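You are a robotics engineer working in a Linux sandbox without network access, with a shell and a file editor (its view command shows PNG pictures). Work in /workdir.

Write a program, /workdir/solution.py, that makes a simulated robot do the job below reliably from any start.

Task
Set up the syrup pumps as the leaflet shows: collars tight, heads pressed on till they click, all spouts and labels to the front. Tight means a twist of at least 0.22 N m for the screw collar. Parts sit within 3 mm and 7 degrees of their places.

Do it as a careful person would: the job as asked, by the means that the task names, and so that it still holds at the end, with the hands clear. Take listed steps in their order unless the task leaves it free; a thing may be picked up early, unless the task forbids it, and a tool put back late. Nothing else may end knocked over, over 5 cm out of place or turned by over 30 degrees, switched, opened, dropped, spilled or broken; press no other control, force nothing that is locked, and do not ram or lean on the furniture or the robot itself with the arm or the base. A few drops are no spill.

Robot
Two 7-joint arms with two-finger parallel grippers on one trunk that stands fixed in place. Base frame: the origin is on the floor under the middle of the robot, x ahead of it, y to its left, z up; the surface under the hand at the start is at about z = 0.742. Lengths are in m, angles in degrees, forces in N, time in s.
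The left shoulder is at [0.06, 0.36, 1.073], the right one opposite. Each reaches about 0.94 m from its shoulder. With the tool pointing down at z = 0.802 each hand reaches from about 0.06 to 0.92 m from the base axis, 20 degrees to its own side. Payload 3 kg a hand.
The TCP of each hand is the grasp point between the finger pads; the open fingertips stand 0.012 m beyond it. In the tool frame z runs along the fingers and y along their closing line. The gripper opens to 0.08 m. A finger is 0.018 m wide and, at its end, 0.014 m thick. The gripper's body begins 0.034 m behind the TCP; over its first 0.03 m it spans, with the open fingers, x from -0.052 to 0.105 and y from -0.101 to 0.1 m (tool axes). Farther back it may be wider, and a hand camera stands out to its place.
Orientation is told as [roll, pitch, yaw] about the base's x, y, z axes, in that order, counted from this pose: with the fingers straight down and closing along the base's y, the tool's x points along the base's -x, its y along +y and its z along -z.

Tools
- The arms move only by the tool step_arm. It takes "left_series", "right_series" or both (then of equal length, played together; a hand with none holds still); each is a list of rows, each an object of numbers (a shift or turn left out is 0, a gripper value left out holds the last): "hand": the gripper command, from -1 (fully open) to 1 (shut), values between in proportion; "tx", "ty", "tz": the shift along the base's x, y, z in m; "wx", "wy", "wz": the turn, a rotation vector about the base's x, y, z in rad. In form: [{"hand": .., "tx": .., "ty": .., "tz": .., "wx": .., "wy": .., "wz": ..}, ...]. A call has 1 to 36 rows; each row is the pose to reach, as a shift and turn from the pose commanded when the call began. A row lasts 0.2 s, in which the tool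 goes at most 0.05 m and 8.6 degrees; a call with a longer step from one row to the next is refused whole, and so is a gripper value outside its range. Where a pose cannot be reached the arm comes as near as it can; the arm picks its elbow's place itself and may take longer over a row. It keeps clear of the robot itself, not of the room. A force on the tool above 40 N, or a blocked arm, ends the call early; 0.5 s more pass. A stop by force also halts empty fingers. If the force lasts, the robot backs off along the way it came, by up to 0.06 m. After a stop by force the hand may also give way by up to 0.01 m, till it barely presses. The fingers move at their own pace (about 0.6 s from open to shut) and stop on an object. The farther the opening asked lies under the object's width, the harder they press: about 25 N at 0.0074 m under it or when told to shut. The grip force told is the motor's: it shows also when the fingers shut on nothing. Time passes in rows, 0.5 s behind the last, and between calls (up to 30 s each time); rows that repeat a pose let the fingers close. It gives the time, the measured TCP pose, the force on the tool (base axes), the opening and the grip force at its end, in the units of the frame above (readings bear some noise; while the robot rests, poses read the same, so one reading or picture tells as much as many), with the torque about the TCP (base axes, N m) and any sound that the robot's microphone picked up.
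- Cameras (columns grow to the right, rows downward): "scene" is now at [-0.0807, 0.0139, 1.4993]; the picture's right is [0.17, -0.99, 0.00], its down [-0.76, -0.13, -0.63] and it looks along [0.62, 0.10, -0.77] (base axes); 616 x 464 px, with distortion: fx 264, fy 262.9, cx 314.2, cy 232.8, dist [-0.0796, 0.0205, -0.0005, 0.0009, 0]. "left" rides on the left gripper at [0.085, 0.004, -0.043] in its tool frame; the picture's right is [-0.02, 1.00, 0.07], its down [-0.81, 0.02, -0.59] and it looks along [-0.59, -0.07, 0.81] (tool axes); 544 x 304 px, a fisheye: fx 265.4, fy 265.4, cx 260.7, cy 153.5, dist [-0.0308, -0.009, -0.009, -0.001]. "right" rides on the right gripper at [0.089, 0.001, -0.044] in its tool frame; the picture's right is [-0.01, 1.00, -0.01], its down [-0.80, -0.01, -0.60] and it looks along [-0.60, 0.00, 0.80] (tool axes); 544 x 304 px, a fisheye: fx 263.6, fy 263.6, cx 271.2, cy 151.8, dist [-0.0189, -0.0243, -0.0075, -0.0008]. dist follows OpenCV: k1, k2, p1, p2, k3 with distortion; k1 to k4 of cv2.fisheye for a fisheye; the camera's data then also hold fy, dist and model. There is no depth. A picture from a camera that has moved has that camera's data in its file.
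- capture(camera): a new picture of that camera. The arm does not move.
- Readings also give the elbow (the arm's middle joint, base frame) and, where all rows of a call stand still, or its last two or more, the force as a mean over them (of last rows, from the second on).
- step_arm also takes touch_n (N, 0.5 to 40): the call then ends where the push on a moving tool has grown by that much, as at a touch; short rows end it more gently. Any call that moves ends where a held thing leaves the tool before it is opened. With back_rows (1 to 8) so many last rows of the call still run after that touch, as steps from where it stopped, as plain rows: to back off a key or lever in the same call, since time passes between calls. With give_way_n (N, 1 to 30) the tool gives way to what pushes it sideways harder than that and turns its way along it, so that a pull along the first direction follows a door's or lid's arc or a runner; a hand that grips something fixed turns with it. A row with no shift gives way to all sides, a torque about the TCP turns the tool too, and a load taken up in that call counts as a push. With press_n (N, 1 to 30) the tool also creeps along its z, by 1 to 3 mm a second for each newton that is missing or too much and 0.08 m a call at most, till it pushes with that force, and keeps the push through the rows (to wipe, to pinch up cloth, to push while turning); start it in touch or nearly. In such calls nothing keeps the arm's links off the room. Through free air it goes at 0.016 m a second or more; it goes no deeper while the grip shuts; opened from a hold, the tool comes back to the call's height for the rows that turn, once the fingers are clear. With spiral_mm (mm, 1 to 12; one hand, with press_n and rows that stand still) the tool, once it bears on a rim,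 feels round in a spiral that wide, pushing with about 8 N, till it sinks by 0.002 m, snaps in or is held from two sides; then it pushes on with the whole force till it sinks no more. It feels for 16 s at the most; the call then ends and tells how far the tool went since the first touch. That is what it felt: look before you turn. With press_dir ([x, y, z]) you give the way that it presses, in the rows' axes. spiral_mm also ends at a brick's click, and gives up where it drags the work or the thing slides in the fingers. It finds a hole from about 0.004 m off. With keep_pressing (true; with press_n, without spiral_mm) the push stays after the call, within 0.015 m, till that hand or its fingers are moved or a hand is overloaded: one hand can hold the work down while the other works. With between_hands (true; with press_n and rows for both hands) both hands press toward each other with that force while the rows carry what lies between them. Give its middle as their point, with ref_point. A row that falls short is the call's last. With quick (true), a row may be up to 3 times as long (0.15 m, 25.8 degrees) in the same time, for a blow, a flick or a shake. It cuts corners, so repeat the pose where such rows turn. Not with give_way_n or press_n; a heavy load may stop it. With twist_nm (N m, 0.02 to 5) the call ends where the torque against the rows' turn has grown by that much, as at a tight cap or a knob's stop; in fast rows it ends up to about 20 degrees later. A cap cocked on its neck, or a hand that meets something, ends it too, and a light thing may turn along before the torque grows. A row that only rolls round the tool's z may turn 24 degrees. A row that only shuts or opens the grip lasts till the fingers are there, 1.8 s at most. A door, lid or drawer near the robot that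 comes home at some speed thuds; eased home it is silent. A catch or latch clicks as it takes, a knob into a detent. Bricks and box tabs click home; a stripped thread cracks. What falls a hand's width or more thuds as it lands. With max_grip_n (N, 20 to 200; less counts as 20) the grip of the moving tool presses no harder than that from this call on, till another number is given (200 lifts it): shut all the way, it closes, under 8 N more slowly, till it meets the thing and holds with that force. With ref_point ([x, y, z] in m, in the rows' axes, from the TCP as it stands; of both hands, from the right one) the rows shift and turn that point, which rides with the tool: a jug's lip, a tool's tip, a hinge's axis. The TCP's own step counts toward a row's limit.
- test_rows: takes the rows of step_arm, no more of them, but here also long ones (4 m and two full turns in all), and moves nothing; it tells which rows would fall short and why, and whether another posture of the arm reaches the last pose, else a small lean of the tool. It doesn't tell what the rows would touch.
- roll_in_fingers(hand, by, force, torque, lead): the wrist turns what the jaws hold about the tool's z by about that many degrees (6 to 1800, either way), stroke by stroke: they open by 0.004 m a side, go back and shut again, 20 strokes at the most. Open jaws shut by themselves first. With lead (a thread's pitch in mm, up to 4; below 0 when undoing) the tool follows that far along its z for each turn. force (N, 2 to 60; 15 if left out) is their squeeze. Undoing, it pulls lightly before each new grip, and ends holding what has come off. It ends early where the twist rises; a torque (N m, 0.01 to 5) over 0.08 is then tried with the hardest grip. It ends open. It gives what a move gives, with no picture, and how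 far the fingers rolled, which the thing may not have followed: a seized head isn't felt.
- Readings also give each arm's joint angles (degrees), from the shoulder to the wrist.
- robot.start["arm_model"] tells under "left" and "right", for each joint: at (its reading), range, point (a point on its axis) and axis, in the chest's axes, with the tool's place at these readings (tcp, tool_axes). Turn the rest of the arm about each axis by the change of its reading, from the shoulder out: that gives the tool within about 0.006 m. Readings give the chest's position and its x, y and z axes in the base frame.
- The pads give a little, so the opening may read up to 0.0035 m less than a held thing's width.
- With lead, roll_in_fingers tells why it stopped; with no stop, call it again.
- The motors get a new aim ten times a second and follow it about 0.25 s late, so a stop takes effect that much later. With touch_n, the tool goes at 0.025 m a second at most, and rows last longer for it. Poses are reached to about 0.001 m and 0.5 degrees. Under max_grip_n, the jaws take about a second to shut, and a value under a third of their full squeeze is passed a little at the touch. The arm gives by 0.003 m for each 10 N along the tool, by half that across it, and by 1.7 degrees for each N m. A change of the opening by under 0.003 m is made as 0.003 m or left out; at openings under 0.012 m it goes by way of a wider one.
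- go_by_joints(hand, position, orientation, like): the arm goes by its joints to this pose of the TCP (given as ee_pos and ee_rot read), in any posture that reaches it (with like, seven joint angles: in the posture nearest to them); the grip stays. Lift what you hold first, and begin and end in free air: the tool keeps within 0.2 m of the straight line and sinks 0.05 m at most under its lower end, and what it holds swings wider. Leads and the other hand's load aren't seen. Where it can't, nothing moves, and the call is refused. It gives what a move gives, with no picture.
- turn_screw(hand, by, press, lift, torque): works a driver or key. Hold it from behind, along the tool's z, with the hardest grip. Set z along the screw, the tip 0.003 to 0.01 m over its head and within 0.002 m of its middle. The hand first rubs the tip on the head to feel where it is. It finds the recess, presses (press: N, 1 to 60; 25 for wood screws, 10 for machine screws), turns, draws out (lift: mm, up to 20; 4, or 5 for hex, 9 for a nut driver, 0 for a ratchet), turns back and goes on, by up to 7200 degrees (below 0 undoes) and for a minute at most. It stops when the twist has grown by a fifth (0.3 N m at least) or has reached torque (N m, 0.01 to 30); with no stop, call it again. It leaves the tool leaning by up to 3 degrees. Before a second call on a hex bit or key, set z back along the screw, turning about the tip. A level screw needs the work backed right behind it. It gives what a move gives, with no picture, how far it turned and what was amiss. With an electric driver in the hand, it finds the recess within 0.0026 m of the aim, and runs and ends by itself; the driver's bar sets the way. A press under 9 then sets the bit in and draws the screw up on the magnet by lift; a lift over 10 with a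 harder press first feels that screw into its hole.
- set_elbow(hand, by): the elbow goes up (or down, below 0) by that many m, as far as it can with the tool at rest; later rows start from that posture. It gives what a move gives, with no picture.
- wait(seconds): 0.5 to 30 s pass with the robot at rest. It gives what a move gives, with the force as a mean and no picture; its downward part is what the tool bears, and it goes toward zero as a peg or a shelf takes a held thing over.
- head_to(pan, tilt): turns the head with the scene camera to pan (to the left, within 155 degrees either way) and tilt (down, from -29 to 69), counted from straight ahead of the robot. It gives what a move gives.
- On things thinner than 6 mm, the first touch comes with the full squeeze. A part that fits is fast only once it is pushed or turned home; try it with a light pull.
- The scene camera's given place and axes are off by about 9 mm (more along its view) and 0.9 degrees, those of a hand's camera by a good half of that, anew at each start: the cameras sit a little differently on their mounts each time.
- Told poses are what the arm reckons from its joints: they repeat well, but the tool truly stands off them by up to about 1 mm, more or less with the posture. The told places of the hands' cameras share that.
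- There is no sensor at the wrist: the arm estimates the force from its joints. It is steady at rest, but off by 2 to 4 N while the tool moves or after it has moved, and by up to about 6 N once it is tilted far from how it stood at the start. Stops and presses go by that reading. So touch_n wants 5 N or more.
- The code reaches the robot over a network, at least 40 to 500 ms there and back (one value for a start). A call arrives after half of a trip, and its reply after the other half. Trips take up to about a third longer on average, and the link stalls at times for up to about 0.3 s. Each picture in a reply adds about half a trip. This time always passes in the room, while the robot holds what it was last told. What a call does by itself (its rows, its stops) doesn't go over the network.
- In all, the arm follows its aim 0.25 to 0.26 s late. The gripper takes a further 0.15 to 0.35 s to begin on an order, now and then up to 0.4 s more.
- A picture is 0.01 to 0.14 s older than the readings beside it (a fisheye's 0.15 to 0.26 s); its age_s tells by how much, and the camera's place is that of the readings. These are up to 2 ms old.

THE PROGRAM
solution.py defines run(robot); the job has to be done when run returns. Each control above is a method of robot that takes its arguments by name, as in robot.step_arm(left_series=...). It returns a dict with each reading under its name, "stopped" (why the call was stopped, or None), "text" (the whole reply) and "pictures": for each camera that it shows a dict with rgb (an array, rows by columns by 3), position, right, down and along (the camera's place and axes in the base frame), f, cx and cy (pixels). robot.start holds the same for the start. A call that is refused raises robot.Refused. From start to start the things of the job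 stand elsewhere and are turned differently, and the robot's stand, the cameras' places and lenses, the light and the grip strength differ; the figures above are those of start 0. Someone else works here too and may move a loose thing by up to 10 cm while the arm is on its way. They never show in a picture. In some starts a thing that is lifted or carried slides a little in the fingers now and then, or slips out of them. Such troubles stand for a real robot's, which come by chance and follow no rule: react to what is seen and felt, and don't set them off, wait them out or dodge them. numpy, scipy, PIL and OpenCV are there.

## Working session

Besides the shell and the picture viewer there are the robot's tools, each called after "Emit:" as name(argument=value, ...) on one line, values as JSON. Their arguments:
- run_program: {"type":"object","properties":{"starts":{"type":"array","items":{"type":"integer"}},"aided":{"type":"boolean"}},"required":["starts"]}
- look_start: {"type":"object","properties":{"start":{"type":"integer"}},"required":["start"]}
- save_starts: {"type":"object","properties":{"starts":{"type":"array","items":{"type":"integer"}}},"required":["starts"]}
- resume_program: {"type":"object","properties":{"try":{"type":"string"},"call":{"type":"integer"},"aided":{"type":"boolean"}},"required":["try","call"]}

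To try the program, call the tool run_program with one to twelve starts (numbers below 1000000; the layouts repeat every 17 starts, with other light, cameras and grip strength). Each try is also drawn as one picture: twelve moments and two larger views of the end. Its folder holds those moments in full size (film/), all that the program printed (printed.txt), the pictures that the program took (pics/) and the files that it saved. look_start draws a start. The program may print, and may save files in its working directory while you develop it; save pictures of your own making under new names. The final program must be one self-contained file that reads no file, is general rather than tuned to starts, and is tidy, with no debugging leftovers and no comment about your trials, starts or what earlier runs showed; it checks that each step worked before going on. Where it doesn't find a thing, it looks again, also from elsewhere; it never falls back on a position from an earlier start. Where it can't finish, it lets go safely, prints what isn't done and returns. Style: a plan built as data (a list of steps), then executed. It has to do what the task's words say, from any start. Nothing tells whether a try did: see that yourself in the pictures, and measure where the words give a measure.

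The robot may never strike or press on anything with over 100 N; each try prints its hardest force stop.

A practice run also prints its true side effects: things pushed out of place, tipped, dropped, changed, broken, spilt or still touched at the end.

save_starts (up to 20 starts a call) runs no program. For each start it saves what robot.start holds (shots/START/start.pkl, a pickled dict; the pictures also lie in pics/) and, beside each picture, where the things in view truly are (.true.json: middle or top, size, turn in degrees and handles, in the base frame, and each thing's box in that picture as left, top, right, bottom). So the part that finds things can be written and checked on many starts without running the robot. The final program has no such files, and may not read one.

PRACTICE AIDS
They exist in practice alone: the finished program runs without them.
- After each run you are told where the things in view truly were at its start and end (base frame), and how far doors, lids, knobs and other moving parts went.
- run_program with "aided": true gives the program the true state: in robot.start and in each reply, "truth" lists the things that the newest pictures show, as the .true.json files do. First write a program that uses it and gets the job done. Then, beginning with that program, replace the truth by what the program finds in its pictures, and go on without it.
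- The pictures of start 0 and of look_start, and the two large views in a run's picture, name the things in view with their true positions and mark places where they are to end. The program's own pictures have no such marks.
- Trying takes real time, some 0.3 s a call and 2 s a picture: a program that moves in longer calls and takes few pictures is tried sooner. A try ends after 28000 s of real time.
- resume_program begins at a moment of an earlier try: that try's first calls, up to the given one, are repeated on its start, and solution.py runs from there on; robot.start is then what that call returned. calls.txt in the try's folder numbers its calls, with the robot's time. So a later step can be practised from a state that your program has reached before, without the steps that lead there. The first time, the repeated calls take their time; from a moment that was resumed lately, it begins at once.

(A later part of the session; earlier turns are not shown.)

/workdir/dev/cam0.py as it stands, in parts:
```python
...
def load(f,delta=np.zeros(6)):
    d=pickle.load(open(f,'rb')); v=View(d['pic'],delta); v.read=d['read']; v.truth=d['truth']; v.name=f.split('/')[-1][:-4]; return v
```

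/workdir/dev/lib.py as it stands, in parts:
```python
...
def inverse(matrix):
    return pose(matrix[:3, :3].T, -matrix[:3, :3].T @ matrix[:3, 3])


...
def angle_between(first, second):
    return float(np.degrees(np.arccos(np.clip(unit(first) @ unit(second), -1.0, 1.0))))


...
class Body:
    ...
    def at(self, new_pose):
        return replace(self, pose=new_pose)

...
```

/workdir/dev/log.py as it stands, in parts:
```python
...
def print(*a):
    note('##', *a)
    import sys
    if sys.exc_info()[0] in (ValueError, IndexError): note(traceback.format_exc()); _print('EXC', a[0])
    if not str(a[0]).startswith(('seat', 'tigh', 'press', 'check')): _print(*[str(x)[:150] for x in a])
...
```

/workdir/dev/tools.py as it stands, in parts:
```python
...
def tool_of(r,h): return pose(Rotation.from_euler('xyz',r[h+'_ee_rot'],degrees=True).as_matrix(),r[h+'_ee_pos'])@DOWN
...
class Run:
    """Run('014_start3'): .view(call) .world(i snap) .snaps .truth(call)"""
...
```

```bash
cd /workdir && cat src/50_arm.py
```

```text
# ---------------------------------------------------------------------------------------------- arms

DOWN = pose(np.diag([-1.0, 1.0, -1.0]))
FULL_OPENING = 0.08
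ROW_TIME, ROW_TURN, MAX_ROWS = 0.2, 8.0, 36
TRAVEL_SPEED, NEAR_SPEED, TOUCH_SPEED = 0.2, 0.06, 0.015
LEAST_ELBOW_BEND, WRIST_MIDDLE, LINK_RADIUS = 30.0, -45.0, 0.06


class Kinematics:
    """Forward and inverse kinematics of one arm, for many postures at a time. Joint angles are in rad."""

    def __init__(self, model, chest):
        self.zero = np.radians(model["at"])
        self.low, self.high = np.radians(model["range"]).T
        self.low[3] = max(self.low[3], np.radians(LEAST_ELBOW_BEND))
        self.points = apply(chest, model["point"])
        self.axes = unit(np.array(model["axis"]) @ chest[:3, :3].T)
        self.tool = chest @ pose(Rotation.from_matrix(np.transpose(model["tool_axes"])).as_matrix(), model["tcp"])

    def forward(self, joints):
        """The tool's rotation and position, and each joint's point and axis."""
        rotation, offset = np.tile(np.eye(3), (len(joints), 1, 1)), np.zeros((len(joints), 3))
        points, axes = [], []
        for angle, point, axis in zip((joints - self.zero).T, self.points, self.axes):
            points.append(rotation @ point + offset)
            axes.append(rotation @ axis)
            cross = np.cross(np.eye(3), axis)
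            sine, cosine = np.sin(angle)[:, None, None], np.cos(angle)[:, None, None]
            rotation = rotation @ (np.eye(3) + sine * cross + (1 - cosine) * (cross @ cross))
            offset = points[-1] - rotation @ point
        return (rotation @ self.tool[:3, :3], rotation @ self.tool[:3, 3] + offset,
                np.stack(points, 1), np.stack(axes, 1))

    def solve(self, targets):
        """Elbow-up postures for the poses, and the degrees that each has to spare (below 0: out of reach)."""
        targets = np.asarray(targets)
        wrist = targets[:, :3, 3] - 0.2 * targets[:, :3, 2] - self.points[0]
        joints = np.tile(np.radians([0.0, 15, 0, 115, 0, 50, WRIST_MIDDLE]), (len(targets), 1))
        joints[:, 0] = np.arctan2(wrist[:, 1], np.maximum(wrist[:, 0], 0.1)) * self.axes[0, 2]
        freedom = np.array([1, 1, 0.25, 1, 1, 1])
        for _ in range(30):
            rotation, position, points, axes = self.forward(joints)
            error = np.hstack([targets[:, :3, 3] - position, 0.3 * (targets[:, :3, 2] - rotation[:, :, 2])])
            slopes = np.concatenate([np.cross(axes, position[:, None] - points),
                                     0.3 * np.cross(axes, rotation[:, None, :, 2])], 2)[:, :6] * freedom[:, None]
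            step = np.linalg.solve(slopes @ slopes.transpose(0, 2, 1) + 2e-4 * np.eye(6), slopes @ error[..., None])
            step = step[..., 0] * freedom
            step *= np.minimum(1, 0.4 / np.maximum(np.abs(step).max(1, keepdims=True), 1e-9))
            joints[:, :6] = np.clip(joints[:, :6] + step, self.low[:6], self.high[:6])
        rotation, _, _, axes = self.forward(joints)
        have, want = rotation[:, :, 0], targets[:, :3, 0]
        joints[:, 6] += np.arctan2(np.einsum("ni,ni->n", np.cross(have, want), axes[:, 6]),
                                   np.einsum("ni,ni->n", have, want))
        spare = np.degrees(np.minimum(joints - self.low, self.high - joints).min(1))
        return joints, np.where(np.linalg.norm(error, axis=1) < 1 * MM, spare, -99.0)

    def tools(self, joints):
        return np.array([pose(*both) for both in zip(*self.forward(joints)[:2])])

    def links(self, joints):
        """The middles of balls that cover the wrist and the forearm in each posture."""
        _, _, points, axes = self.forward(joints)
        return np.stack([points[:, 5] + share * (points[:, 3] - points[:, 5]) + aside * axes[:, 5]
                         for share in (0, 0.15, 0.3, 0.5) for aside in (-0.09, -0.05, 0, 0.04)], 1)

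    def heading_change(self, first, second):
        """How far the tool turns about the vertical while the joints go straight from one posture to another."""
        rotations = Rotation.from_matrix(self.forward(np.linspace(first, second, 24))[0])
        return np.degrees((rotations[1:] * rotations[:-1].inv()).as_rotvec()[:, 2].sum())


def glide(start, end, speed, spin=0.0):
    """One pose per row from start to end; of the ways round the vertical, the one nearest to spin is taken."""
    x, y, z, w = Rotation.from_matrix(end[:3, :3] @ start[:3, :3].T).as_quat()
    yaw = np.degrees(2 * np.arctan2(z, w)) if np.hypot(z, w) > 0.05 * np.hypot(x, y) else 0.0
    yaw += 360 * round((spin - yaw) / 360)
    lean = twist_between(start, turn(Z, -yaw) @ end)[3:]
    travel = end[:3, 3] - start[:3, 3]
    count = max(1, int(np.ceil(max(np.linalg.norm(travel) / (speed * ROW_TIME),
                                   np.hypot(yaw, np.degrees(np.linalg.norm(lean))) / ROW_TURN))))
    return [pose(turn(Z, yaw * t)[:3, :3] @ Rotation.from_rotvec(lean * t).as_matrix() @ start[:3, :3],
                 start[:3, 3] + travel * t) for t in np.arange(1, count + 1) / count]


def tip_and_wrist(tools):
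    tools = np.asarray(tools)
    return np.stack([tools[..., :3, 3] - back * tools[..., :3, 2] for back in (0, 0.25)])


class Link:
    """The robot's calls, with its latest readings and a count of the clicks that it has heard."""

    def __init__(self, robot):
        self.robot = robot
        self.readings = dict(robot.start)
        self.clicks = 0

    def call(self, name, **arguments):
        try:
            reply = getattr(self.robot, name)(**arguments)
        except self.robot.Refused as refusal:
            raise Refusal(f"{name} was refused: {refusal}") from refusal
        self.readings.update(reply)
        self.clicks += any(sound in str(reply.get("heard")) for sound in ("snap", "click"))
        return reply


class Arm:
    """One arm with its gripper and camera.

    aim is the pose from which the next rows count; load is the part that it holds, and grip how it holds it."""

    def __init__(self, link, side):
        start = link.readings
        chest = pose(Rotation.from_matrix(np.transpose(start["chest axes"])).as_matrix(), start["chest position"])
        self.link, self.side = link, side
        self.kinematics = Kinematics(start["arm_model"][side], chest)
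        self.mount = Mount()
        self.told_camera = inverse(self.pose) @ View(start["pictures"][side], self.mount, self.pose, 0).told
        self.shoulder = self.kinematics.points[0]
        self.outward = np.sign(self.shoulder[1])
        self.home = self.parking_place(0.0)
        self.aim = self.pose
        self.load = self.grip = self.partner = None

    def parking_place(self, aside):
        """A pose close to the shoulder, this far toward the arm's own side."""
        return shift(self.shoulder + (np.sqrt(0.27 ** 2 - aside ** 2), aside * self.outward, 0.07)) @ DOWN

    def reading(self, name):
        return np.asarray(self.link.readings[f"{self.side}_{name}"], float)

    @property
    def pose(self):
        rotation = Rotation.from_euler("xyz", self.reading("ee_rot"), degrees=True).as_matrix()
        return pose(rotation, self.reading("ee_pos")) @ DOWN

    @property
    def joints(self):
        return np.radians(self.reading("joint angles"))

    @property
    def opening(self):
        return float(self.reading("width"))

    @property
    def has_closed_in(self):
        """Whether the fingers have slid onto a thinner part of the load."""
        return self.opening < self.grip.width - 5 * MM

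    @property
    def camera(self):
        """The camera's pose in the tool frame."""
        return self.told_camera @ self.mount.error

    def spare(self, tools, distance_field=None):
        """The degrees that the joints have to spare at each pose.

        It is below 0 out of reach, at the parked other arm, and where the wrist or the forearm would meet something."""
        postures, spare = self.kinematics.solve(tools)
        parked = np.array([self.partner.shoulder[:2], self.partner.home[:2, 3]])
        free = np.linalg.norm(tip_and_wrist(tools)[..., None, :2] - parked, axis=-1).min((0, 2)) > 0.28
        if distance_field:
            free &= distance_field(self.kinematics.links(postures)).min(1) > LINK_RADIUS
        return np.where(free, spare, -99.0)

    def viewpoint(self, target, distance, yaw, lean):
        """The tool pose that puts the target in the middle of the picture."""
        tool = turn(Z, yaw) @ turn(Y, lean) @ DOWN
        return shift(target - apply(tool @ self.camera, distance * Z)) @ tool

    def picture(self):
        reply = self.link.call("capture", camera=self.side)
        return View(reply["pictures"][self.side], self.mount, self.pose, self.opening)

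    def route(self, target, speed):
        """Rows straight to the target, turning the way that the wrist's range allows."""
        spin = 0.0
        if gap_between(self.pose, target)[1] > 20:
            spin = self.kinematics.heading_change(self.joints, self.kinematics.solve([target])[0][0])
        return glide(self.pose, target, speed, spin)

    def command(self, name, **arguments):
        """Makes a call that moves this arm. The load goes along, and has to be there afterwards."""
        reply = self.link.call(name, **arguments)
        self.aim = self.pose
        if self.load is not None:
            self.load.pose = self.pose @ inverse(self.grip.tool)
            if "left the tool" in (reply["stopped"] or "") or self.opening < 0.6 * self.grip.width - 2.5 * MM:
                part, self.load = self.load, None
                part.lost = True
                raise Trouble(f"the {part.kind} has slipped out of the fingers")
        return reply

    def follow(self, poses, opening=None, **options):
        """Plays the poses as rows; returns the last reply, which tells whether something stopped them."""
        hand = {} if opening is None else {"hand": float(np.clip(1 - 2 * opening / FULL_OPENING, -1, 1))}
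        for first in range(0, len(poses), MAX_ROWS):
            chunk = poses[first:first + MAX_ROWS]
            rows = [dict(zip(("tx", "ty", "tz", "wx", "wy", "wz"), twist_between(self.aim, p).tolist()), **hand)
                    for p in chunk]
            reply = self.command("step_arm", **{f"{self.side}_series": rows}, **options)
            distance, angle = gap_between(self.pose, chunk[-1])
            if reply["stopped"] or distance > 0.01:
                break
            if distance < 2 * MM and angle < 1.5 and "press_n" not in options:
                self.aim = nudged(chunk[-1], 0.35 * twist_between(chunk[-1], self.pose))
        return reply

    def is_at(self, target):
        distance, angle = gap_between(self.pose, target)
        return distance < 6 * MM and angle < 4

    def check_arrival(self, target, reply):
        if not self.is_at(target):
            raise Trouble(f"the {self.side} arm did not arrive: {reply['stopped'] or 'it fell short'}")

    def move(self, target, speed=NEAR_SPEED, **options):
        """Moves straight to the target. After a press the rows count from too deep, so a second go may be needed."""
        for least_distance, least_angle in ((0.2 * MM, 0.3), (3 * MM, 3), (6 * MM, 4)):
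            distance, angle = gap_between(self.pose, target)
            if distance < least_distance and angle < least_angle:
                return
            reply = self.follow([*self.route(target, speed), target], **options)
            if reply["stopped"]:
                break
        self.check_arrival(target, reply)

    def hop(self, target, posture):
        """Goes to the target by the joints, which keeps the elbow in its place; returns whether there was a way."""
        try:
            reply = self.command("go_by_joints", hand=self.side, position=target[:3, 3].tolist(),
                                 orientation=roll_pitch_yaw(target @ DOWN).tolist(), like=np.degrees(posture).tolist())
        except Refusal:
            return False
        self.check_arrival(target, reply)
        return True

    def creep(self, target):
        """Moves among the things, and stops at an unforeseen touch."""
        self.move(target, touch_n=9)

    def feel(self, target, force=5.5):
        """Moves toward the target till the tool or its load touches something; returns whether it did."""
        return bool(self.follow(self.route(target, TOUCH_SPEED), touch_n=force)["stopped"])

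    def spiral(self):
        """Feels round for a way down."""
        self.follow([self.aim] * 3, press_n=8, press_dir=[0, 0, -1], spiral_mm=4)

    def press_down(self, force):
        """Presses down, then takes back most of the way by which the arm has given."""
        if not self.follow([self.aim] * 10, press_n=force, press_dir=[0, 0, -1])["stopped"]:
            self.follow([shift(0.42 * MM * force * Z) @ self.aim] * 2)

    def set_opening(self, opening):
        self.follow([self.aim] * 2, opening)

    def roll(self, steps, angle):
        """Rolls the tool on in small steps; returns the torque about the vertical at rest after each."""
        start, torques = self.aim, []
        for step in range(steps):
            replies = [self.follow([start @ turn(Z, angle * (step + third / 3)) for third in (1, 2, 3)])]
            replies += [self.link.call("wait", seconds=0.5) for _ in range(2)]
            torques.append(np.mean([reply[f"{self.side}_ft_torque"][2] for reply in replies]))
        return torques
```

```bash
cd /workdir && grep -h wind_up runs/043_start108/log.txt runs/043_start109/log.txt runs/031_start40/log.txt | cut -c1-150; python3 tmp/cb.py 043_start108 043_start109 031_start40; cat dev/exp8.py | head -60; dev/p <<'E'
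for name,c in (('050_start158',773),('043_start108',929),('043_start109',764),('050_start158',749),('050_start158',796)):
    r=Run(name); print(name)
    for i in range(c-1,c+3):
        n,k,d=r.log[i-1]; s='left' if 'left_series' in k else 'right'; p=np.array(d[s+'_ee_pos'])
        if i==c-1: q=r.at(c,'measure_load')[1]; q=(tool_of(d,s)@inverse(tool_of(r.log[c-4][2],s))@q.pose)[:2,3]
        T=[t for t in d.get('truth') or [] if np.linalg.norm(np.array(t['centre'][:2])-q)<(0.012 if 'head' not in t['name'] else .04)]
        print(i,p,d[s+'_wrist_force'],d[s+'_ft_torque'],*[f"|{t['name'][-6:]} {np.round(t['centre'],4)} {t['yaw']} {t['tilt']}" for t in T])
print(T[0])
E
```

```text
[471]    wind_up 0.32: -0.12 0.18 0.18 0.17 0.21 0.27 0.17 0.04 0.28 -0.08
[653]    wind_up 0.34: 0.01 0.16 0.36 0.31 0.22 0.27 0.20 0.26 0.28 -0.09
[785]    wind_up 0.43: 0.03 0.36 0.54 0.48 0.34 0.19 0.32 0.54 0.51 0.05
[467]    wind_up 0.36: -0.03 0.37 0.19 0.07 0.39 0.32 0.28 0.38 0.28 0.00
[604]    wind_up 0.36: -0.01 0.30 0.16 0.21 0.17 0.40 0.35 0.24 0.29 -0.04
[733]    wind_up 0.34: -0.05 0.21 0.29 0.05 0.23 0.33 0.31 0.25 0.31 -0.03
[452]    wind_up 0.36: 0.01 0.19 0.26 0.39 0.27 0.19 0.40 0.47 0.30 0.05
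[598]    wind_up 0.36: 0.05 0.19 0.43 0.49 0.44 0.33 0.48 0.45 0.44 0.15
[782]    wind_up 0.31: 0.03 0.02 0.08 0.36 0.32 0.29 0.28 0.12 0.29 0.01
031_start40 +38['812:spiral+38'] +1 +1
043_start108 +1 +0 +51['929:step_arm+51']
043_start109 +11['764:step_arm+11'] +1 +0
import numpy as np
P=np.array([.571,-.067])
def st(r):
    T={t['name'].split()[1]:t for t in r.get('truth') or [] if np.linalg.norm(np.array(t['centre'][:2])-P)<0.04}; return T
def run(robot):
    out=open('log.txt','w'); r=robot.start; top=np.array(r['left_ee_pos']); rng=np.random.default_rng(1); top[2]-=0.010
    def go(r,p,step,**k):
        d=p-np.array(r['left_ee_pos']); n=max(2,int(np.ceil(np.linalg.norm(d)/step)))
        return robot.step_arm(left_series=[dict(zip(('tx','ty','tz'),(d*(i+1)/n).tolist())) for i in range(n)],**k)
    y=st(r)['collar']['yaw']-st(r)['bottle']['yaw']; ev=[]
    for i in range(150):
        off=np.append(rng.uniform(-1.5,1.5,2)+(1.0,-0.5),0)*1e-3; sp=(0.003,0.001)[i%3==2]
        r=go(r,top+off,0.004); T0=st(r); y0=T0['collar']['yaw']-T0['bottle']['yaw']
        r=go(r,top+off-(0,0,0.019),sp,touch_n=5.5); T=st(r); y1=T['collar']['yaw']-T['bottle']['yaw']
        d0,d1=(y0-y+180)%360-180,(y1-y0+180)%360-180; y=y1
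        print(i,sp,(off[:2]*1e3).round(1),'z %.1f'%(r['left_ee_pos'][2]*1e3),'up %.0f down %.0f'%(d0,d1),'bz',T0['bottle']['centre'][2],T['bottle']['centre'][2],T['bottle']['tilt'],'head',T['head']['yaw'],T['head']['tilt'],r.get('heard') or '',file=out,flush=True)
        if max(abs(d0),abs(d1))>3: ev.append((i,sp,d0,d1))
        if r.get('heard') or T0['bottle']['centre'][2]>0.806: break
    print(i,ev)
050_start158
772 [0.6163 0.0472 0.9457] [0.7, -0.7, 2.7] [0.14, 0.32, 0.16] |bottle [0.616 0.048 0.806] -100.0 0 |p stem [0.616 0.048 0.832] -135.0 0 |collar [0.616 0.048 0.859] -49.0 0 |p head [0.588 0.052 0.934] -98.0 1
773 [0.6168 0.0473 0.9245] [1.6, -1.0, 1.1] [0.33, 0.48, 0.07] |bottle [0.616 0.048 0.806] -97.0 0 |p stem [0.617 0.048 0.832] -131.0 0 |collar [0.616 0.048 0.859] -25.0 0 |p head [0.588 0.052 0.912] -98.0 0
774 [0.6204 0.0464 0.9186] [1.5, -0.9, 0.4] [0.16, 0.45, -0.02] |bottle [0.618 0.048 0.807] -98.0 1 |p stem [0.619 0.047 0.833] -131.0 1 |collar [0.619 0.048 0.86 ] -26.0 1 |p head [0.592 0.051 0.907] -98.0 1
775 [0.6203 0.0465 0.9176] [1.1, -0.2, 2.0] [0.05, 0.35, 0.03] |bottle [0.616 0.048 0.806] -98.0 0 |p stem [0.617 0.048 0.832] -131.0 0 |collar [0.616 0.048 0.859] -26.0 0 |p head [0.588 0.052 0.906] -98.0 0
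043_start108
928 [ 0.5701 -0.0661  0.9392] [0.3, -1.0, -0.9] [0.05, 0.09, 0.0] |p stem [ 0.571 -0.067  0.827] 57.0 0 |bottle [ 0.57  -0.066  0.801] -100.0 0 |collar [ 0.57  -0.066  0.854] 148.0 0 |p head [ 0.541 -0.064  0.927] -93.0 1
929 [ 0.571  -0.0667  0.9191] [0.6, 1.1, -2.1] [-0.18, -0.02, 0.08] |p stem [ 0.571 -0.067  0.828] 62.0 0 |bottle [ 0.57  -0.066  0.801] -99.0 0 |collar [ 0.57  -0.066  0.854] -160.0 0 |p head [ 0.541 -0.065  0.906] -93.0 2
930 [ 0.5724 -0.0678  0.9123] [-0.9, 3.0, 29.7] [0.04, 0.24, 0.05] |p stem [ 0.571 -0.067  0.827] 63.0 0 |bottle [ 0.57  -0.067  0.801] -99.0 0 |collar [ 0.571 -0.067  0.854] -160.0 0 |p head [ 0.543 -0.066  0.9  ] -93.0 1
931 [ 0.5718 -0.0672  0.9124] [3.6, -0.3, 8.4] [-0.05, 0.05, 0.04] |p stem [ 0.571 -0.067  0.827] 63.0 0 |bottle [ 0.57  -0.067  0.801] -99.0 0 |collar [ 0.57  -0.066  0.854] -160.0 0 |p head [ 0.542 -0.066  0.901] -93.0 0
043_start109
763 [ 0.7167 -0.0329  0.9335] [1.0, -1.3, 0.2] [0.1, 0.11, 0.06] |bottle [ 0.716 -0.034  0.795] -103.0 0 |p stem [ 0.717 -0.034  0.821] 154.0 0 |collar [ 0.716 -0.034  0.848] -123.0 0 |p head [ 0.689 -0.027  0.92 ] -101.0 5
764 [ 0.7165 -0.0333  0.9126] [-0.8, 0.3, -1.7] [-0.01, -0.08, -0.13] |bottle [ 0.717 -0.033  0.796] -103.0 1 |p stem [ 0.717 -0.034  0.822] 155.0 1 |collar [ 0.718 -0.033  0.849] -112.0 1 |p head [ 0.689 -0.028  0.9  ] -101.0 4
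765 [ 0.7184 -0.0351  0.9048] [-6.8, 1.5, 30.5] [-0.03, -0.13, 0.05] |bottle [ 0.717 -0.034  0.795] -103.0 1 |p stem [ 0.717 -0.035  0.821] 155.0 1 |collar [ 0.718 -0.035  0.848] -112.0 1 |p head [ 0.69  -0.03   0.895] -101.0 1
766 [ 0.7173 -0.0348  0.9046] [-1.7, -1.0, 11.0] [-0.13, -0.14, 0.07] |bottle [ 0.717 -0.034  0.795] -103.0 0 |p stem [ 0.717 -0.035  0.821] 155.0 0 |collar [ 0.717 -0.034  0.848] -112.0 0 |p head [ 0.689 -0.029  0.895] -101.0 1
050_start158
748 [0.6284 0.126  0.9448] [1.5, 0.1, 1.3] [-0.06, 0.15, 0.02] |bottle [0.627 0.125 0.806] -100.0 0 |p stem [0.628 0.125 0.832] -164.0 0 |p head [0.599 0.131 0.935] -98.0 1 |collar [0.627 0.125 0.859] 103.0 0
749 [0.6282 0.1265 0.9228] [0.3, 0.1, 0.0] [0.11, 0.27, 0.1] |bottle [0.627 0.125 0.806] -97.0 1 |p stem [0.627 0.126 0.833] -162.0 1 |p head [0.598 0.131 0.913] -98.0 0 |collar [0.627 0.126 0.86 ] 105.0 1
750 [0.63   0.1242 0.9136] [-4.5, -0.2, 29.9] [0.2, 0.3, 0.07] |bottle [0.628 0.125 0.806] -98.0 0 |p stem [0.628 0.125 0.832] -162.0 0 |p head [0.599 0.129 0.906] -98.0 0 |collar [0.628 0.125 0.859] 105.0 0
751 [0.6292 0.1251 0.9137] [1.4, -2.8, 7.4] [0.08, 0.28, 0.06] |bottle [0.627 0.125 0.806] -98.0 0 |p stem [0.628 0.125 0.832] -162.0 0 |p head [0.599 0.13  0.906] -98.0 0 |collar [0.627 0.125 0.859] 105.0 0
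050_start158
795 [ 0.6061 -0.0277  0.9442] [2.3, 0.3, 1.5] [-0.02, 0.45, 0.2] |p stem [ 0.606 -0.028  0.832] 140.0 0 |bottle [ 0.606 -0.028  0.806] -99.0 0 |collar [ 0.606 -0.028  0.859] -91.0 0 |p head [ 0.577 -0.023  0.934] -98.0 1
796 [ 0.606  -0.0281  0.9244] [2.1, -1.0, 1.7] [-0.01, 0.43, 0.17] |p stem [ 0.606 -0.028  0.832] 141.0 0 |bottle [ 0.605 -0.028  0.806] -98.0 0 |collar [ 0.606 -0.028  0.859] -90.0 0 |p head [ 0.577 -0.023  0.914] -98.0 1
797 [ 0.6077 -0.0286  0.917 ] [-2.8, 5.4, 29.6] [0.0, 0.38, 0.04] |p stem [ 0.607 -0.028  0.833] 141.0 1 |bottle [ 0.606 -0.028  0.806] -98.0 1 |collar [ 0.607 -0.028  0.859] -90.0 1 |p head [ 0.579 -0.024  0.906] -98.0 1
798 [ 0.6067 -0.0287  0.9168] [2.2, 1.0, 8.5] [-0.08, 0.4, 0.11] |p stem [ 0.606 -0.028  0.832] 141.0 0 |bottle [ 0.606 -0.028  0.806] -98.0 0 |collar [ 0.606 -0.028  0.859] -90.0 0 |p head [ 0.578 -0.024  0.906] -98.0 1
{'name': 'pump stem', 'centre': [0.606, -0.028, 0.832], 'size': [0.029, 0.029, 0.144], 'yaw': 141.0, 'tilt': 0, 'foot_top_z': [0.76, 0.904]}
```

```bash
cd /workdir && ls -d runs/04[45]*; for d in runs/04[45]*; do wc -l $d/log.txt; head -12 $d/log.txt | cut -c1-150; tail -2 $d/log.txt; cat $d/printed.txt | tail -3; done; python3 tmp/cb.py 039 041 043 046 047 049 050 | awk '{for(i=2;i<=NF;i++)print $i}' | sed 's/\[.*//' | sort -n | uniq -c
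```

```text
runs/044_start108
runs/045_start108
same [570.9, -66.5, 919.0] [0.6, 1.6, -2.0] collar 854 y149 t0 stem 828 y57 t0 bottle 801 y-99 t0 head 906 y-93 t1 
['t: 2365.6', "stopped in row 10 (left hand): the force on the tool changed by as much as was asked; the commanded pose now lies on the row's line, as far along as the tool got"]
2 runs/045_start108/log.txt
0 0.003 [1.  0.9] z 919.0 up 0 down 0 bz 0.801 0.801 0 head -93.0 1 
1 0.003 [-0.1  0.8] z 919.3 up 0 down 0 bz 0.811 0.801 1 head -93.0 1 
0 0.003 [1.  0.9] z 919.0 up 0 down 0 bz 0.801 0.801 0 head -93.0 1 
1 0.003 [-0.1  0.8] z 919.3 up 0 down 0 bz 0.811 0.801 1 head -93.0 1 
1 []
      1 -21
      2 -4
      1 -3
      2 -2
     26 -1
      1 '485:step_arm-4',
      1 '488:step_arm-3',
      1 '491:step_arm-3',
      1 '494:step_arm-4',
      1 '497:step_arm-2']
    134 +0
     48 +1
      1 +11
      1 +19
      1 +2
      1 +21
      1 +51wc: runs/044_start108/log.txt: No such file or directory
head: cannot open 'runs/044_start108/log.txt' for reading: No such file or directory
tail: cannot open 'runs/044_start108/log.txt' for reading: No such file or directory
```

```bash
cd /workdir && python3 tmp/cb.py 029 031 038 039 041 043 046 047 | grep -E '\[' | cut -c1-200; cat > tmp/ht.py <<'E'
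import sys,re; sys.path.insert(0,'/workdir/dev')
from tools import *
rows=[]
for run in sorted(sum([glob.glob(f'runs/{a}*') for a in sys.argv[1:]],[])):
    try: r=Run(run[5:])
    except Exception: continue
    for i,(n,k,d) in enumerate(r.log):
        if n!='step_arm' or k.get('touch_n')!=5.5 or not d['stopped'] or i+1>=len(r.log) or 'press_n' not in r.log[i+1][1] or 'spiral_mm' in r.log[i+1][1]: continue
        s='left' if 'left_series' in k else 'right'
        if d[s+'_width']<.02: continue
        p=np.array(d[s+'_ee_pos'][:2])
        def st(d):
            T={}
            for kind in('bottle','stem','collar','head'):
                c=[t for t in d.get('truth') or [] if kind in t['name']]
                if c:
                    t=min(c,key=lambda t:np.linalg.norm(t['centre'][:2]-p))
                    if np.linalg.norm(t['centre'][:2]-p)<(.045 if kind=='head' else .03): T[kind]=t
            return T
        a,b,c=st(r.log[i-1][2]),st(d),st(r.log[i+1][2])
        if len(a)<4 or len(b)<4: continue
        dy=lambda k:(b[k]['yaw']-a[k]['yaw']+180)%360-180
        t=tool_of(d,s); nx=r.log[i+1][2]
        rows.append((run[5:],i+1,s[0],dy('bottle'),dy('stem'),dy('collar')-dy('bottle'),dy('head'),a['head']['tilt'],b['head']['tilt'],b['bottle']['tilt'],round(angle_between(t[:3,2],-Z)),len(k[s+'_series']),d['stopped'][15:17],round(d['t']-r.log[i-1][2]['t'],1),round((np.array(nx[s+'_ee_pos'])-t[:3,3])[0]*1e3,1),'FORCE' if nx['stopped'] else '',round(r.w[1],2)))
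pickle.dump(rows,open('tmp/ht.pkl','wb'))
print(len(rows)); print(np.unique([x[3] for x in rows],return_counts=True)); print(np.unique([x[4]-x[3] for x in rows],return_counts=True))
for x in rows:
    if abs(x[5])>1.5 or abs(x[3])>2.5 or x[-2] or abs(x[4]-x[3])>1.5: print(*x)
E
python3 tmp/ht.py 038 039 041 043 046 047 049 050
```

```text
029_start39 -1 +0 -1['897:spiral+0']
031_start40 +38['812:spiral+38'] +1 +1
031_start41 +0['920:spiral+0'] +1 -1
031_start44 +1 +1 +0['976:spiral+0']
031_start47 +1 +1['785:spiral-1'] +0
031_start49 +0['822:spiral+0'] +0 +1['915:spiral+0']
043_start107 -1 +0 -4['733:wait-2'] +0
043_start108 +1 +0 +51['929:step_arm+51']
043_start109 +11['764:step_arm+11'] +1 +0
047_start128 -21['482:step_arm-4', '485:step_arm-4', '488:step_arm-3', '491:step_arm-3', '494:step_arm-4', '497:step_arm-2'] +0 +0 +0
047_start132 +0 +2['872:step_arm+2'] +19['896:step_arm+19']
267
(array([-2., -1.,  0.,  1.,  2.,  3.,  4.]), array([  1,   6,  95, 122,  37,   5,   1]))
(array([-1.,  0.,  1.,  4.,  5.]), array([ 35, 180,  50,   1,   1]))
041_start97 662 l 0.0 0.0 0.0 0.0 0 0 0 0 11 10 2.6 0.3 FORCE 1.03
043_start107 866 l 3.0 2.0 -1.0 0.0 1 2 0 16 10 9  2.5 0.6  0.92
043_start108 929 l 1.0 5.0 51.0 0.0 1 2 0 0 10 10 2.8 1.4  0.92
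043_start109 764 l 0.0 1.0 11.0 0.0 5 4 1 1 10 10 2.8 1.9  0.91
046_start122 806 l 0.0 0.0 0.0 0.0 0 0 0 1 11 10 3.0 1.1 FORCE 0.99
047_start129 861 l 3.0 2.0 -1.0 0.0 1 3 0 0 10 10 2.7 2.0  0.93
047_start129 884 l 3.0 2.0 -1.0 0.0 0 0 0 15 10 9  2.5 2.3  0.93
047_start130 791 l 4.0 3.0 -1.0 0.0 1 3 0 0 11 11 3.0 1.2  0.98
047_start132 872 l 1.0 2.0 2.0 1.0 0 1 0 0 10 10 2.8 1.1  0.9
047_start132 896 l 1.0 6.0 19.0 0.0 5 3 0 2 10 9  2.7 1.4  0.9
050_start158 749 l 3.0 2.0 -1.0 0.0 1 0 1 0 11 10 2.6 1.8  0.92
050_start158 773 l 3.0 4.0 21.0 0.0 1 0 0 0 11 11 2.7 3.6 FORCE 0.92
```

```bash
cd /workdir && python3 - <<'E'
import pickle,numpy as np
R=pickle.load(open('/workdir/tmp/ht.pkl','rb'))
s=[x for x in R if x[-1]<=.93]; print(len(s), np.unique([x[7] for x in s],return_counts=True), np.unique([x[7] for x in R],return_counts=True))
print([ (x[0],x[1],x[5],x[7],x[-1]) for x in R if x[7]>=3])
E
cat > dev/exp9.py <<'E'
import numpy as np, json
P=np.array([.616,.048])
def st(r):
    T={t['name'].split()[1]:t for t in r.get('truth') or [] if np.linalg.norm(np.array(t['centre'][:2])-P)<0.04}
    return ' '.join(f"{k[0]}{T[k]['yaw']:.0f}/{T[k]['tilt']}/{T[k]['centre'][2]*1e3:.0f}" for k in('bottle','stem','collar','head') if k in T)
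def run(robot):
    C=CONF; r=robot.start
    def show(tag): print(tag,((np.array(r['left_ee_pos'])-(*P,.9))*1e3).round(1).tolist(),r['left_wrist_force'],st(r),r.get('heard') or '',(r['stopped'] or '')[:18] if 'stopped' in r else '')
    def go(d,step,**k):
        n=max(1,int(np.ceil(np.linalg.norm(d)/step-1e-6)))
        return robot.step_arm(left_series=[dict(zip(('tx','ty','tz'),(np.array(d)*1e-3*(i+1)/n).tolist())) for i in range(n)],**k)
    row=dict(tx=C['off'][0]*1e-3,ty=C['off'][1]*1e-3,tz=-.008,wx=float(np.radians(C['tilt'][0])),wy=float(np.radians(C['tilt'][1])))
    r=robot.step_arm(left_series=[row]*3,ref_point=[0,0,-.021]); show('top')
    if C['way']=='steps':
        for i in range(16):
            r=go((0,0,-1),1); show(i)
            if r['left_wrist_force'][2]>12 or r.get('heard'): break
    else:
        r=go((0,0,-21),C['step'],touch_n=5.5); show('touch')
        r=robot.step_arm(left_series=[{'tz':0}]*10,press_n=30,press_dir=[0,0,-1]); show('press')
E
cat > dev/x9 <<'E'
#!/bin/bash
cd /workdir; (cat dev/exp9.py; echo "CONF=dict($1)") > solution.py
E
chmod +x dev/x9; dev/x9 "off=(1,0),tilt=(0,0),way='steps'"
```

```text
111 (array([0, 1, 2, 3, 4, 5]), array([40, 51,  5,  2,  8,  5])) (array([ 0,  1,  2,  3,  4,  5,  8,  9, 12, 14]), array([109, 127,   8,   4,  10,   5,   1,   1,   1,   1]))
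[('038_start74', 754, -1.0, 5, np.float64(0.92)), ('038_start74', 786, -1.0, 4, np.float64(0.92)), ('038_start74', 792, 0.0, 4, np.float64(0.92)), ('038_start74', 798, 0.0, 4, np.float64(0.92)), ('038_start74', 804, 0.0, 4, np.float64(0.92)), ('038_start74', 810, 0.0, 4, np.float64(0.92)), ('038_start74', 816, 0.0, 4, np.float64(0.92)), ('038_start74', 822, 0.0, 3, np.float64(0.92)), ('038_start77', 830, 0.0, 12, np.float64(0.97)), ('038_start77', 966, 0.0, 4, np.float64(0.97)), ('039_start88', 858, 0.0, 3, np.float64(0.99)), ('039_start88', 905, 0.0, 14, np.float64(0.99)), ('039_start88', 912, 0.0, 8, np.float64(0.99)), ('041_start100', 893, 0.0, 5, np.float64(0.9)), ('041_start99', 764, 0.0, 3, np.float64(0.95)), ('043_start108', 877, 0.0, 3, np.float64(0.92)), ('043_start109', 764, 11.0, 5, np.float64(0.91)), ('046_start115', 870, 0.0, 5, np.float64(0.9)), ('046_start115', 876, 0.0, 4, np.float64(0.9)), ('046_start115', 882, 0.0, 4, np.float64(0.9)), ('047_start132', 896, 19.0, 5, np.float64(0.9)), ('047_start137', 802, 0.0, 9, np.float64(0.97)), ('050_start154', 844, 0.0, 4, np.float64(0.97))]
```

Emit:
resume_program(try="050_start158", call=772, aided=true)

```text
start 158: the program ran to its end; ended at 1709 s after 16 calls; force stops 0; side effects: ts head2 is still touched; picture: runs/051_start158/film.png
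truly, at the start (base frame, m): drip trough middle [0.446, 0.147, 0.754], turned 97.0 degrees; maple plate middle [0.541, -0.205, 0.767], turned 56.0 degrees; maple bottle middle [0.445, 0.33, 0.8], turned -117.0 degrees; pump stem middle [0.716, -0.121, 0.823], turned 133.0 degrees; berry plate middle [0.459, -0.325, 0.767], turned 56.0 degrees; berry bottle middle [0.732, 0.183, 0.8], turned 90.0 degrees; pump stem middle [0.695, -0.171, 0.823], turned -164.0 degrees; honey plate middle [0.5, -0.265, 0.767], turned 56.0 degrees; honey bottle middle [0.608, 0.557, 0.8], turned -105.0 degrees; pump stem middle [0.675, -0.221, 0.823], turned -169.0 degrees; screw collar middle [0.44, -0.074, 0.755], turned 7.0 degrees; pump head middle [0.559, 0.35, 0.77], turned -89.0 degrees; screw collar middle [0.391, -0.252, 0.755], turned 73.0 degrees; pump head middle [0.586, 0.303, 0.77], turned -84.0 degrees; screw collar middle [0.357, -0.324, 0.755], turned 114.0 degrees; pump head middle [0.62, 0.22, 0.758], turned 122.0 degrees
truly, at the end (base frame, m): drip trough middle [0.531, 0.061, 0.76], turned 82.0 degrees; maple plate middle [0.581, 0.132, 0.768], turned -98.0 degrees; maple bottle middle [0.627, 0.125, 0.806], turned -98.0 degrees; pump stem middle [0.606, -0.028, 0.832], turned 140.0 degrees; berry plate middle [0.569, 0.054, 0.768], turned -98.0 degrees; berry bottle middle [0.617, 0.048, 0.806], turned -99.0 degrees; pump stem middle [0.617, 0.048, 0.832], turned -135.0 degrees; honey plate middle [0.559, -0.022, 0.768], turned -99.0 degrees; honey bottle middle [0.606, -0.028, 0.806], turned -99.0 degrees; pump stem middle [0.628, 0.125, 0.832], turned -162.0 degrees; screw collar middle [0.606, -0.028, 0.859], turned -91.0 degrees; pump head middle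 [0.599, 0.13, 0.906], turned -98.0 degrees; screw collar middle [0.617, 0.048, 0.859], turned -48.0 degrees; pump head middle [0.589, 0.051, 0.916], turned -98.0 degrees; screw collar middle [0.627, 0.125, 0.859], turned 105.0 degrees; pump head middle [0.62, 0.22, 0.758], turned 122.0 degrees
top [1.5, -0.5, 37.5] [2.0, -0.9, 2.4] b-100/0/806 s-135/0/832 c-49/0/859 h-98/1/925  
0 [1.5, -0.7, 36.1] [2.4, -1.3, 2.6] b-100/0/806 s-135/0/832 c-49/0/859 h-98/1/924  
1 [1.5, -0.6, 35.4] [2.1, -0.7, 2.6] b-100/0/806 s-135/0/832 c-49/0/859 h-98/1/923  
2 [1.4, -0.4, 34.1] [1.4, -0.3, 2.1] b-100/0/806 s-135/0/832 c-49/0/859 h-98/1/922  
3 [1.6, -0.5, 33.4] [1.9, -0.2, 2.3] b-100/0/806 s-135/0/832 c-49/0/859 h-98/1/921  
4 [1.6, -0.4, 32.1] [1.4, -0.6, 2.0] b-100/0/806 s-135/0/832 c-49/0/859 h-98/1/920  
5 [1.4, -0.6, 31.0] [1.3, -0.4, 2.3] b-100/0/806 s-135/0/832 c-49/0/859 h-98/1/919  
6 [1.5, -0.6, 29.9] [1.8, 0.6, 1.6] b-100/0/806 s-135/0/832 c-49/0/859 h-98/1/918  
7 [1.6, -0.6, 28.9] [0.8, 0.8, 1.2] b-100/0/806 s-135/0/832 c-49/0/859 h-98/1/917  
8 [1.6, -0.5, 28.9] [0.7, 0.8, 1.6] b-100/0/806 s-135/0/832 c-49/0/859 h-98/1/917  
9 [1.5, -0.6, 27.9] [1.4, 0.2, 2.1] b-100/0/806 s-135/0/832 c-49/0/859 h-98/1/916  
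10 [1.5, -0.7, 27.9] [1.0, 0.6, 4.6] b-99/0/806 s-135/0/832 c-49/0/859 h-98/1/916  
11 [1.5, -0.7, 27.8] [0.5, 0.8, 6.7] b-99/0/806 s-135/0/832 c-49/0/859 h-98/1/916  
12 [1.6, -0.8, 27.8] [0.2, 0.9, 8.5] b-99/0/806 s-135/0/832 c-49/0/859 h-98/1/916  
13 [1.7, -0.9, 27.8] [-0.4, 1.3, 10.3] b-99/0/806 s-135/0/832 c-49/0/859 h-98/1/916  
14 [1.9, -1.1, 27.7] [-0.6, 1.6, 12.2] b-99/0/806 s-135/0/832 c-48/0/859 h-98/1/916
```

```bash
cd /workdir && sed -i 's/tz=-.008/tz=-.015/; s/range(16)/range(14)/; s/(0,0,-21)/(0,0,-15)/' dev/exp9.py && dev/x9 "off=(0.3,0),tilt=(0,0),way='steps'"
```

```text
(no output)
```

Emit:
resume_program(try="050_start158", call=772, aided=true)

```text
start 158: the program ran to its end; ended at 1707 s after 13 calls; force stops 0; side effects: ts head2 is still touched; picture: runs/052_start158/film.png
truly, at the start (base frame, m): drip trough middle [0.446, 0.147, 0.754], turned 97.0 degrees; maple plate middle [0.541, -0.205, 0.767], turned 56.0 degrees; maple bottle middle [0.445, 0.33, 0.8], turned -117.0 degrees; pump stem middle [0.716, -0.121, 0.823], turned 133.0 degrees; berry plate middle [0.459, -0.325, 0.767], turned 56.0 degrees; berry bottle middle [0.732, 0.183, 0.8], turned 90.0 degrees; pump stem middle [0.695, -0.171, 0.823], turned -164.0 degrees; honey plate middle [0.5, -0.265, 0.767], turned 56.0 degrees; honey bottle middle [0.608, 0.557, 0.8], turned -105.0 degrees; pump stem middle [0.675, -0.221, 0.823], turned -169.0 degrees; screw collar middle [0.44, -0.074, 0.755], turned 7.0 degrees; pump head middle [0.559, 0.35, 0.77], turned -89.0 degrees; screw collar middle [0.391, -0.252, 0.755], turned 73.0 degrees; pump head middle [0.586, 0.303, 0.77], turned -84.0 degrees; screw collar middle [0.357, -0.324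, 0.755], turned 114.0 degrees; pump head middle [0.62, 0.22, 0.758], turned 122.0 degrees
truly, at the end (base frame, m): drip trough middle [0.531, 0.061, 0.76], turned 82.0 degrees; maple plate middle [0.581, 0.132, 0.768], turned -98.0 degrees; maple bottle middle [0.627, 0.125, 0.806], turned -98.0 degrees; pump stem middle [0.606, -0.028, 0.832], turned 140.0 degrees; berry plate middle [0.569, 0.054, 0.768], turned -98.0 degrees; berry bottle middle [0.617, 0.048, 0.806], turned -98.0 degrees; pump stem middle [0.617, 0.048, 0.832], turned -133.0 degrees; honey plate middle [0.559, -0.022, 0.768], turned -99.0 degrees; honey bottle middle [0.606, -0.028, 0.806], turned -99.0 degrees; pump stem middle [0.628, 0.125, 0.832], turned -162.0 degrees; screw collar middle [0.606, -0.028, 0.859], turned -91.0 degrees; pump head middle [0.599, 0.13, 0.906], turned -98.0 degrees; screw collar middle [0.617, 0.048, 0.859], turned -47.0 degrees; pump head middle [0.589, 0.052, 0.912], turned -98.0 degrees; screw collar middle [0.627, 0.125, 0.859], turned 105.0 degrees; pump head middle [0.62, 0.22, 0.758], turned 122.0 degrees
top [0.8, -0.5, 30.4] [2.0, -1.0, 1.8] b-100/0/806 s-135/0/832 c-49/0/859 h-98/1/918  
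0 [0.8, -0.8, 29.1] [2.4, -1.3, 2.1] b-100/0/806 s-135/0/832 c-49/0/859 h-98/1/917  
1 [0.6, -0.7, 28.3] [2.1, -0.8, 2.3] b-100/0/806 s-135/0/832 c-49/0/859 h-98/1/916  
2 [0.6, -0.6, 27.3] [1.5, 0.4, 1.9] b-98/0/806 s-133/0/832 c-47/0/859 h-98/1/915  
3 [0.7, -0.6, 27.1] [1.2, 0.8, 3.7] b-98/0/806 s-133/0/832 c-47/0/859 h-98/1/915  
4 [0.7, -0.4, 26.9] [1.4, 0.7, 4.2] b-98/0/806 s-133/0/832 c-47/0/859 h-98/1/915  
5 [0.8, -0.6, 26.0] [1.3, 0.4, 4.8] b-98/0/806 s-133/0/832 c-47/0/859 h-98/1/914  
6 [1.0, -0.5, 25.2] [0.7, 0.8, 6.4] b-98/0/806 s-133/0/832 c-47/0/859 h-98/1/914  
7 [1.0, -0.6, 25.0] [0.5, 1.0, 7.4] b-98/0/806 s-133/0/832 c-47/0/859 h-98/1/913  
8 [0.9, -0.7, 24.3] [-0.3, 1.3, 8.9] b-98/0/806 s-133/0/832 c-47/0/859 h-98/1/913  
9 [0.9, -0.7, 24.2] [-0.3, 1.2, 9.9] b-98/0/806 s-133/0/832 c-47/0/859 h-98/1/912  
10 [1.0, -0.8, 23.8] [-1.1, 1.9, 11.6] b-98/0/806 s-133/0/832 c-47/0/859 h-98/1/912  
11 [1.1, -0.9, 23.8] [-1.4, 2.1, 12.2] b-98/0/806 s-133/0/832 c-47/0/859 h-98/1/912
```

```bash
cd /workdir && python3 - <<'E'
s=open('dev/exp9.py').read()
s=s.replace("""        r=robot.step_arm(left_series=[{'tz':0}]*10,press_n=30,press_dir=[0,0,-1]); show('press')
""","""        r=go((0,0,10),3); show('up')
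        r=robot.step_arm(left_series=[{'wz':.14*a} for a in (1,2,3,2,1,0,-1,-2,-3,-2,-1,0)]); show('twist')
        r=robot.step_arm(left_series=[{'wx':.05*a} for a in (1,2,3,2,1,0,-1,-2,-3,-2,-1,0)],ref_point=[0,0,-.021]); show('rock')
        r=robot.step_arm(left_series=[{'wx':.12*a} for a in (1,2,3,2,1,0,-1,-2,-3,-2,-1,0)],ref_point=[0,0,-.021]); show('rock')
""")
open('dev/exp9.py','w').write(s)
E
dev/x9 "off=(0,0),tilt=(0,-5),way='touch',step=3"
```

```text
(no output)
```

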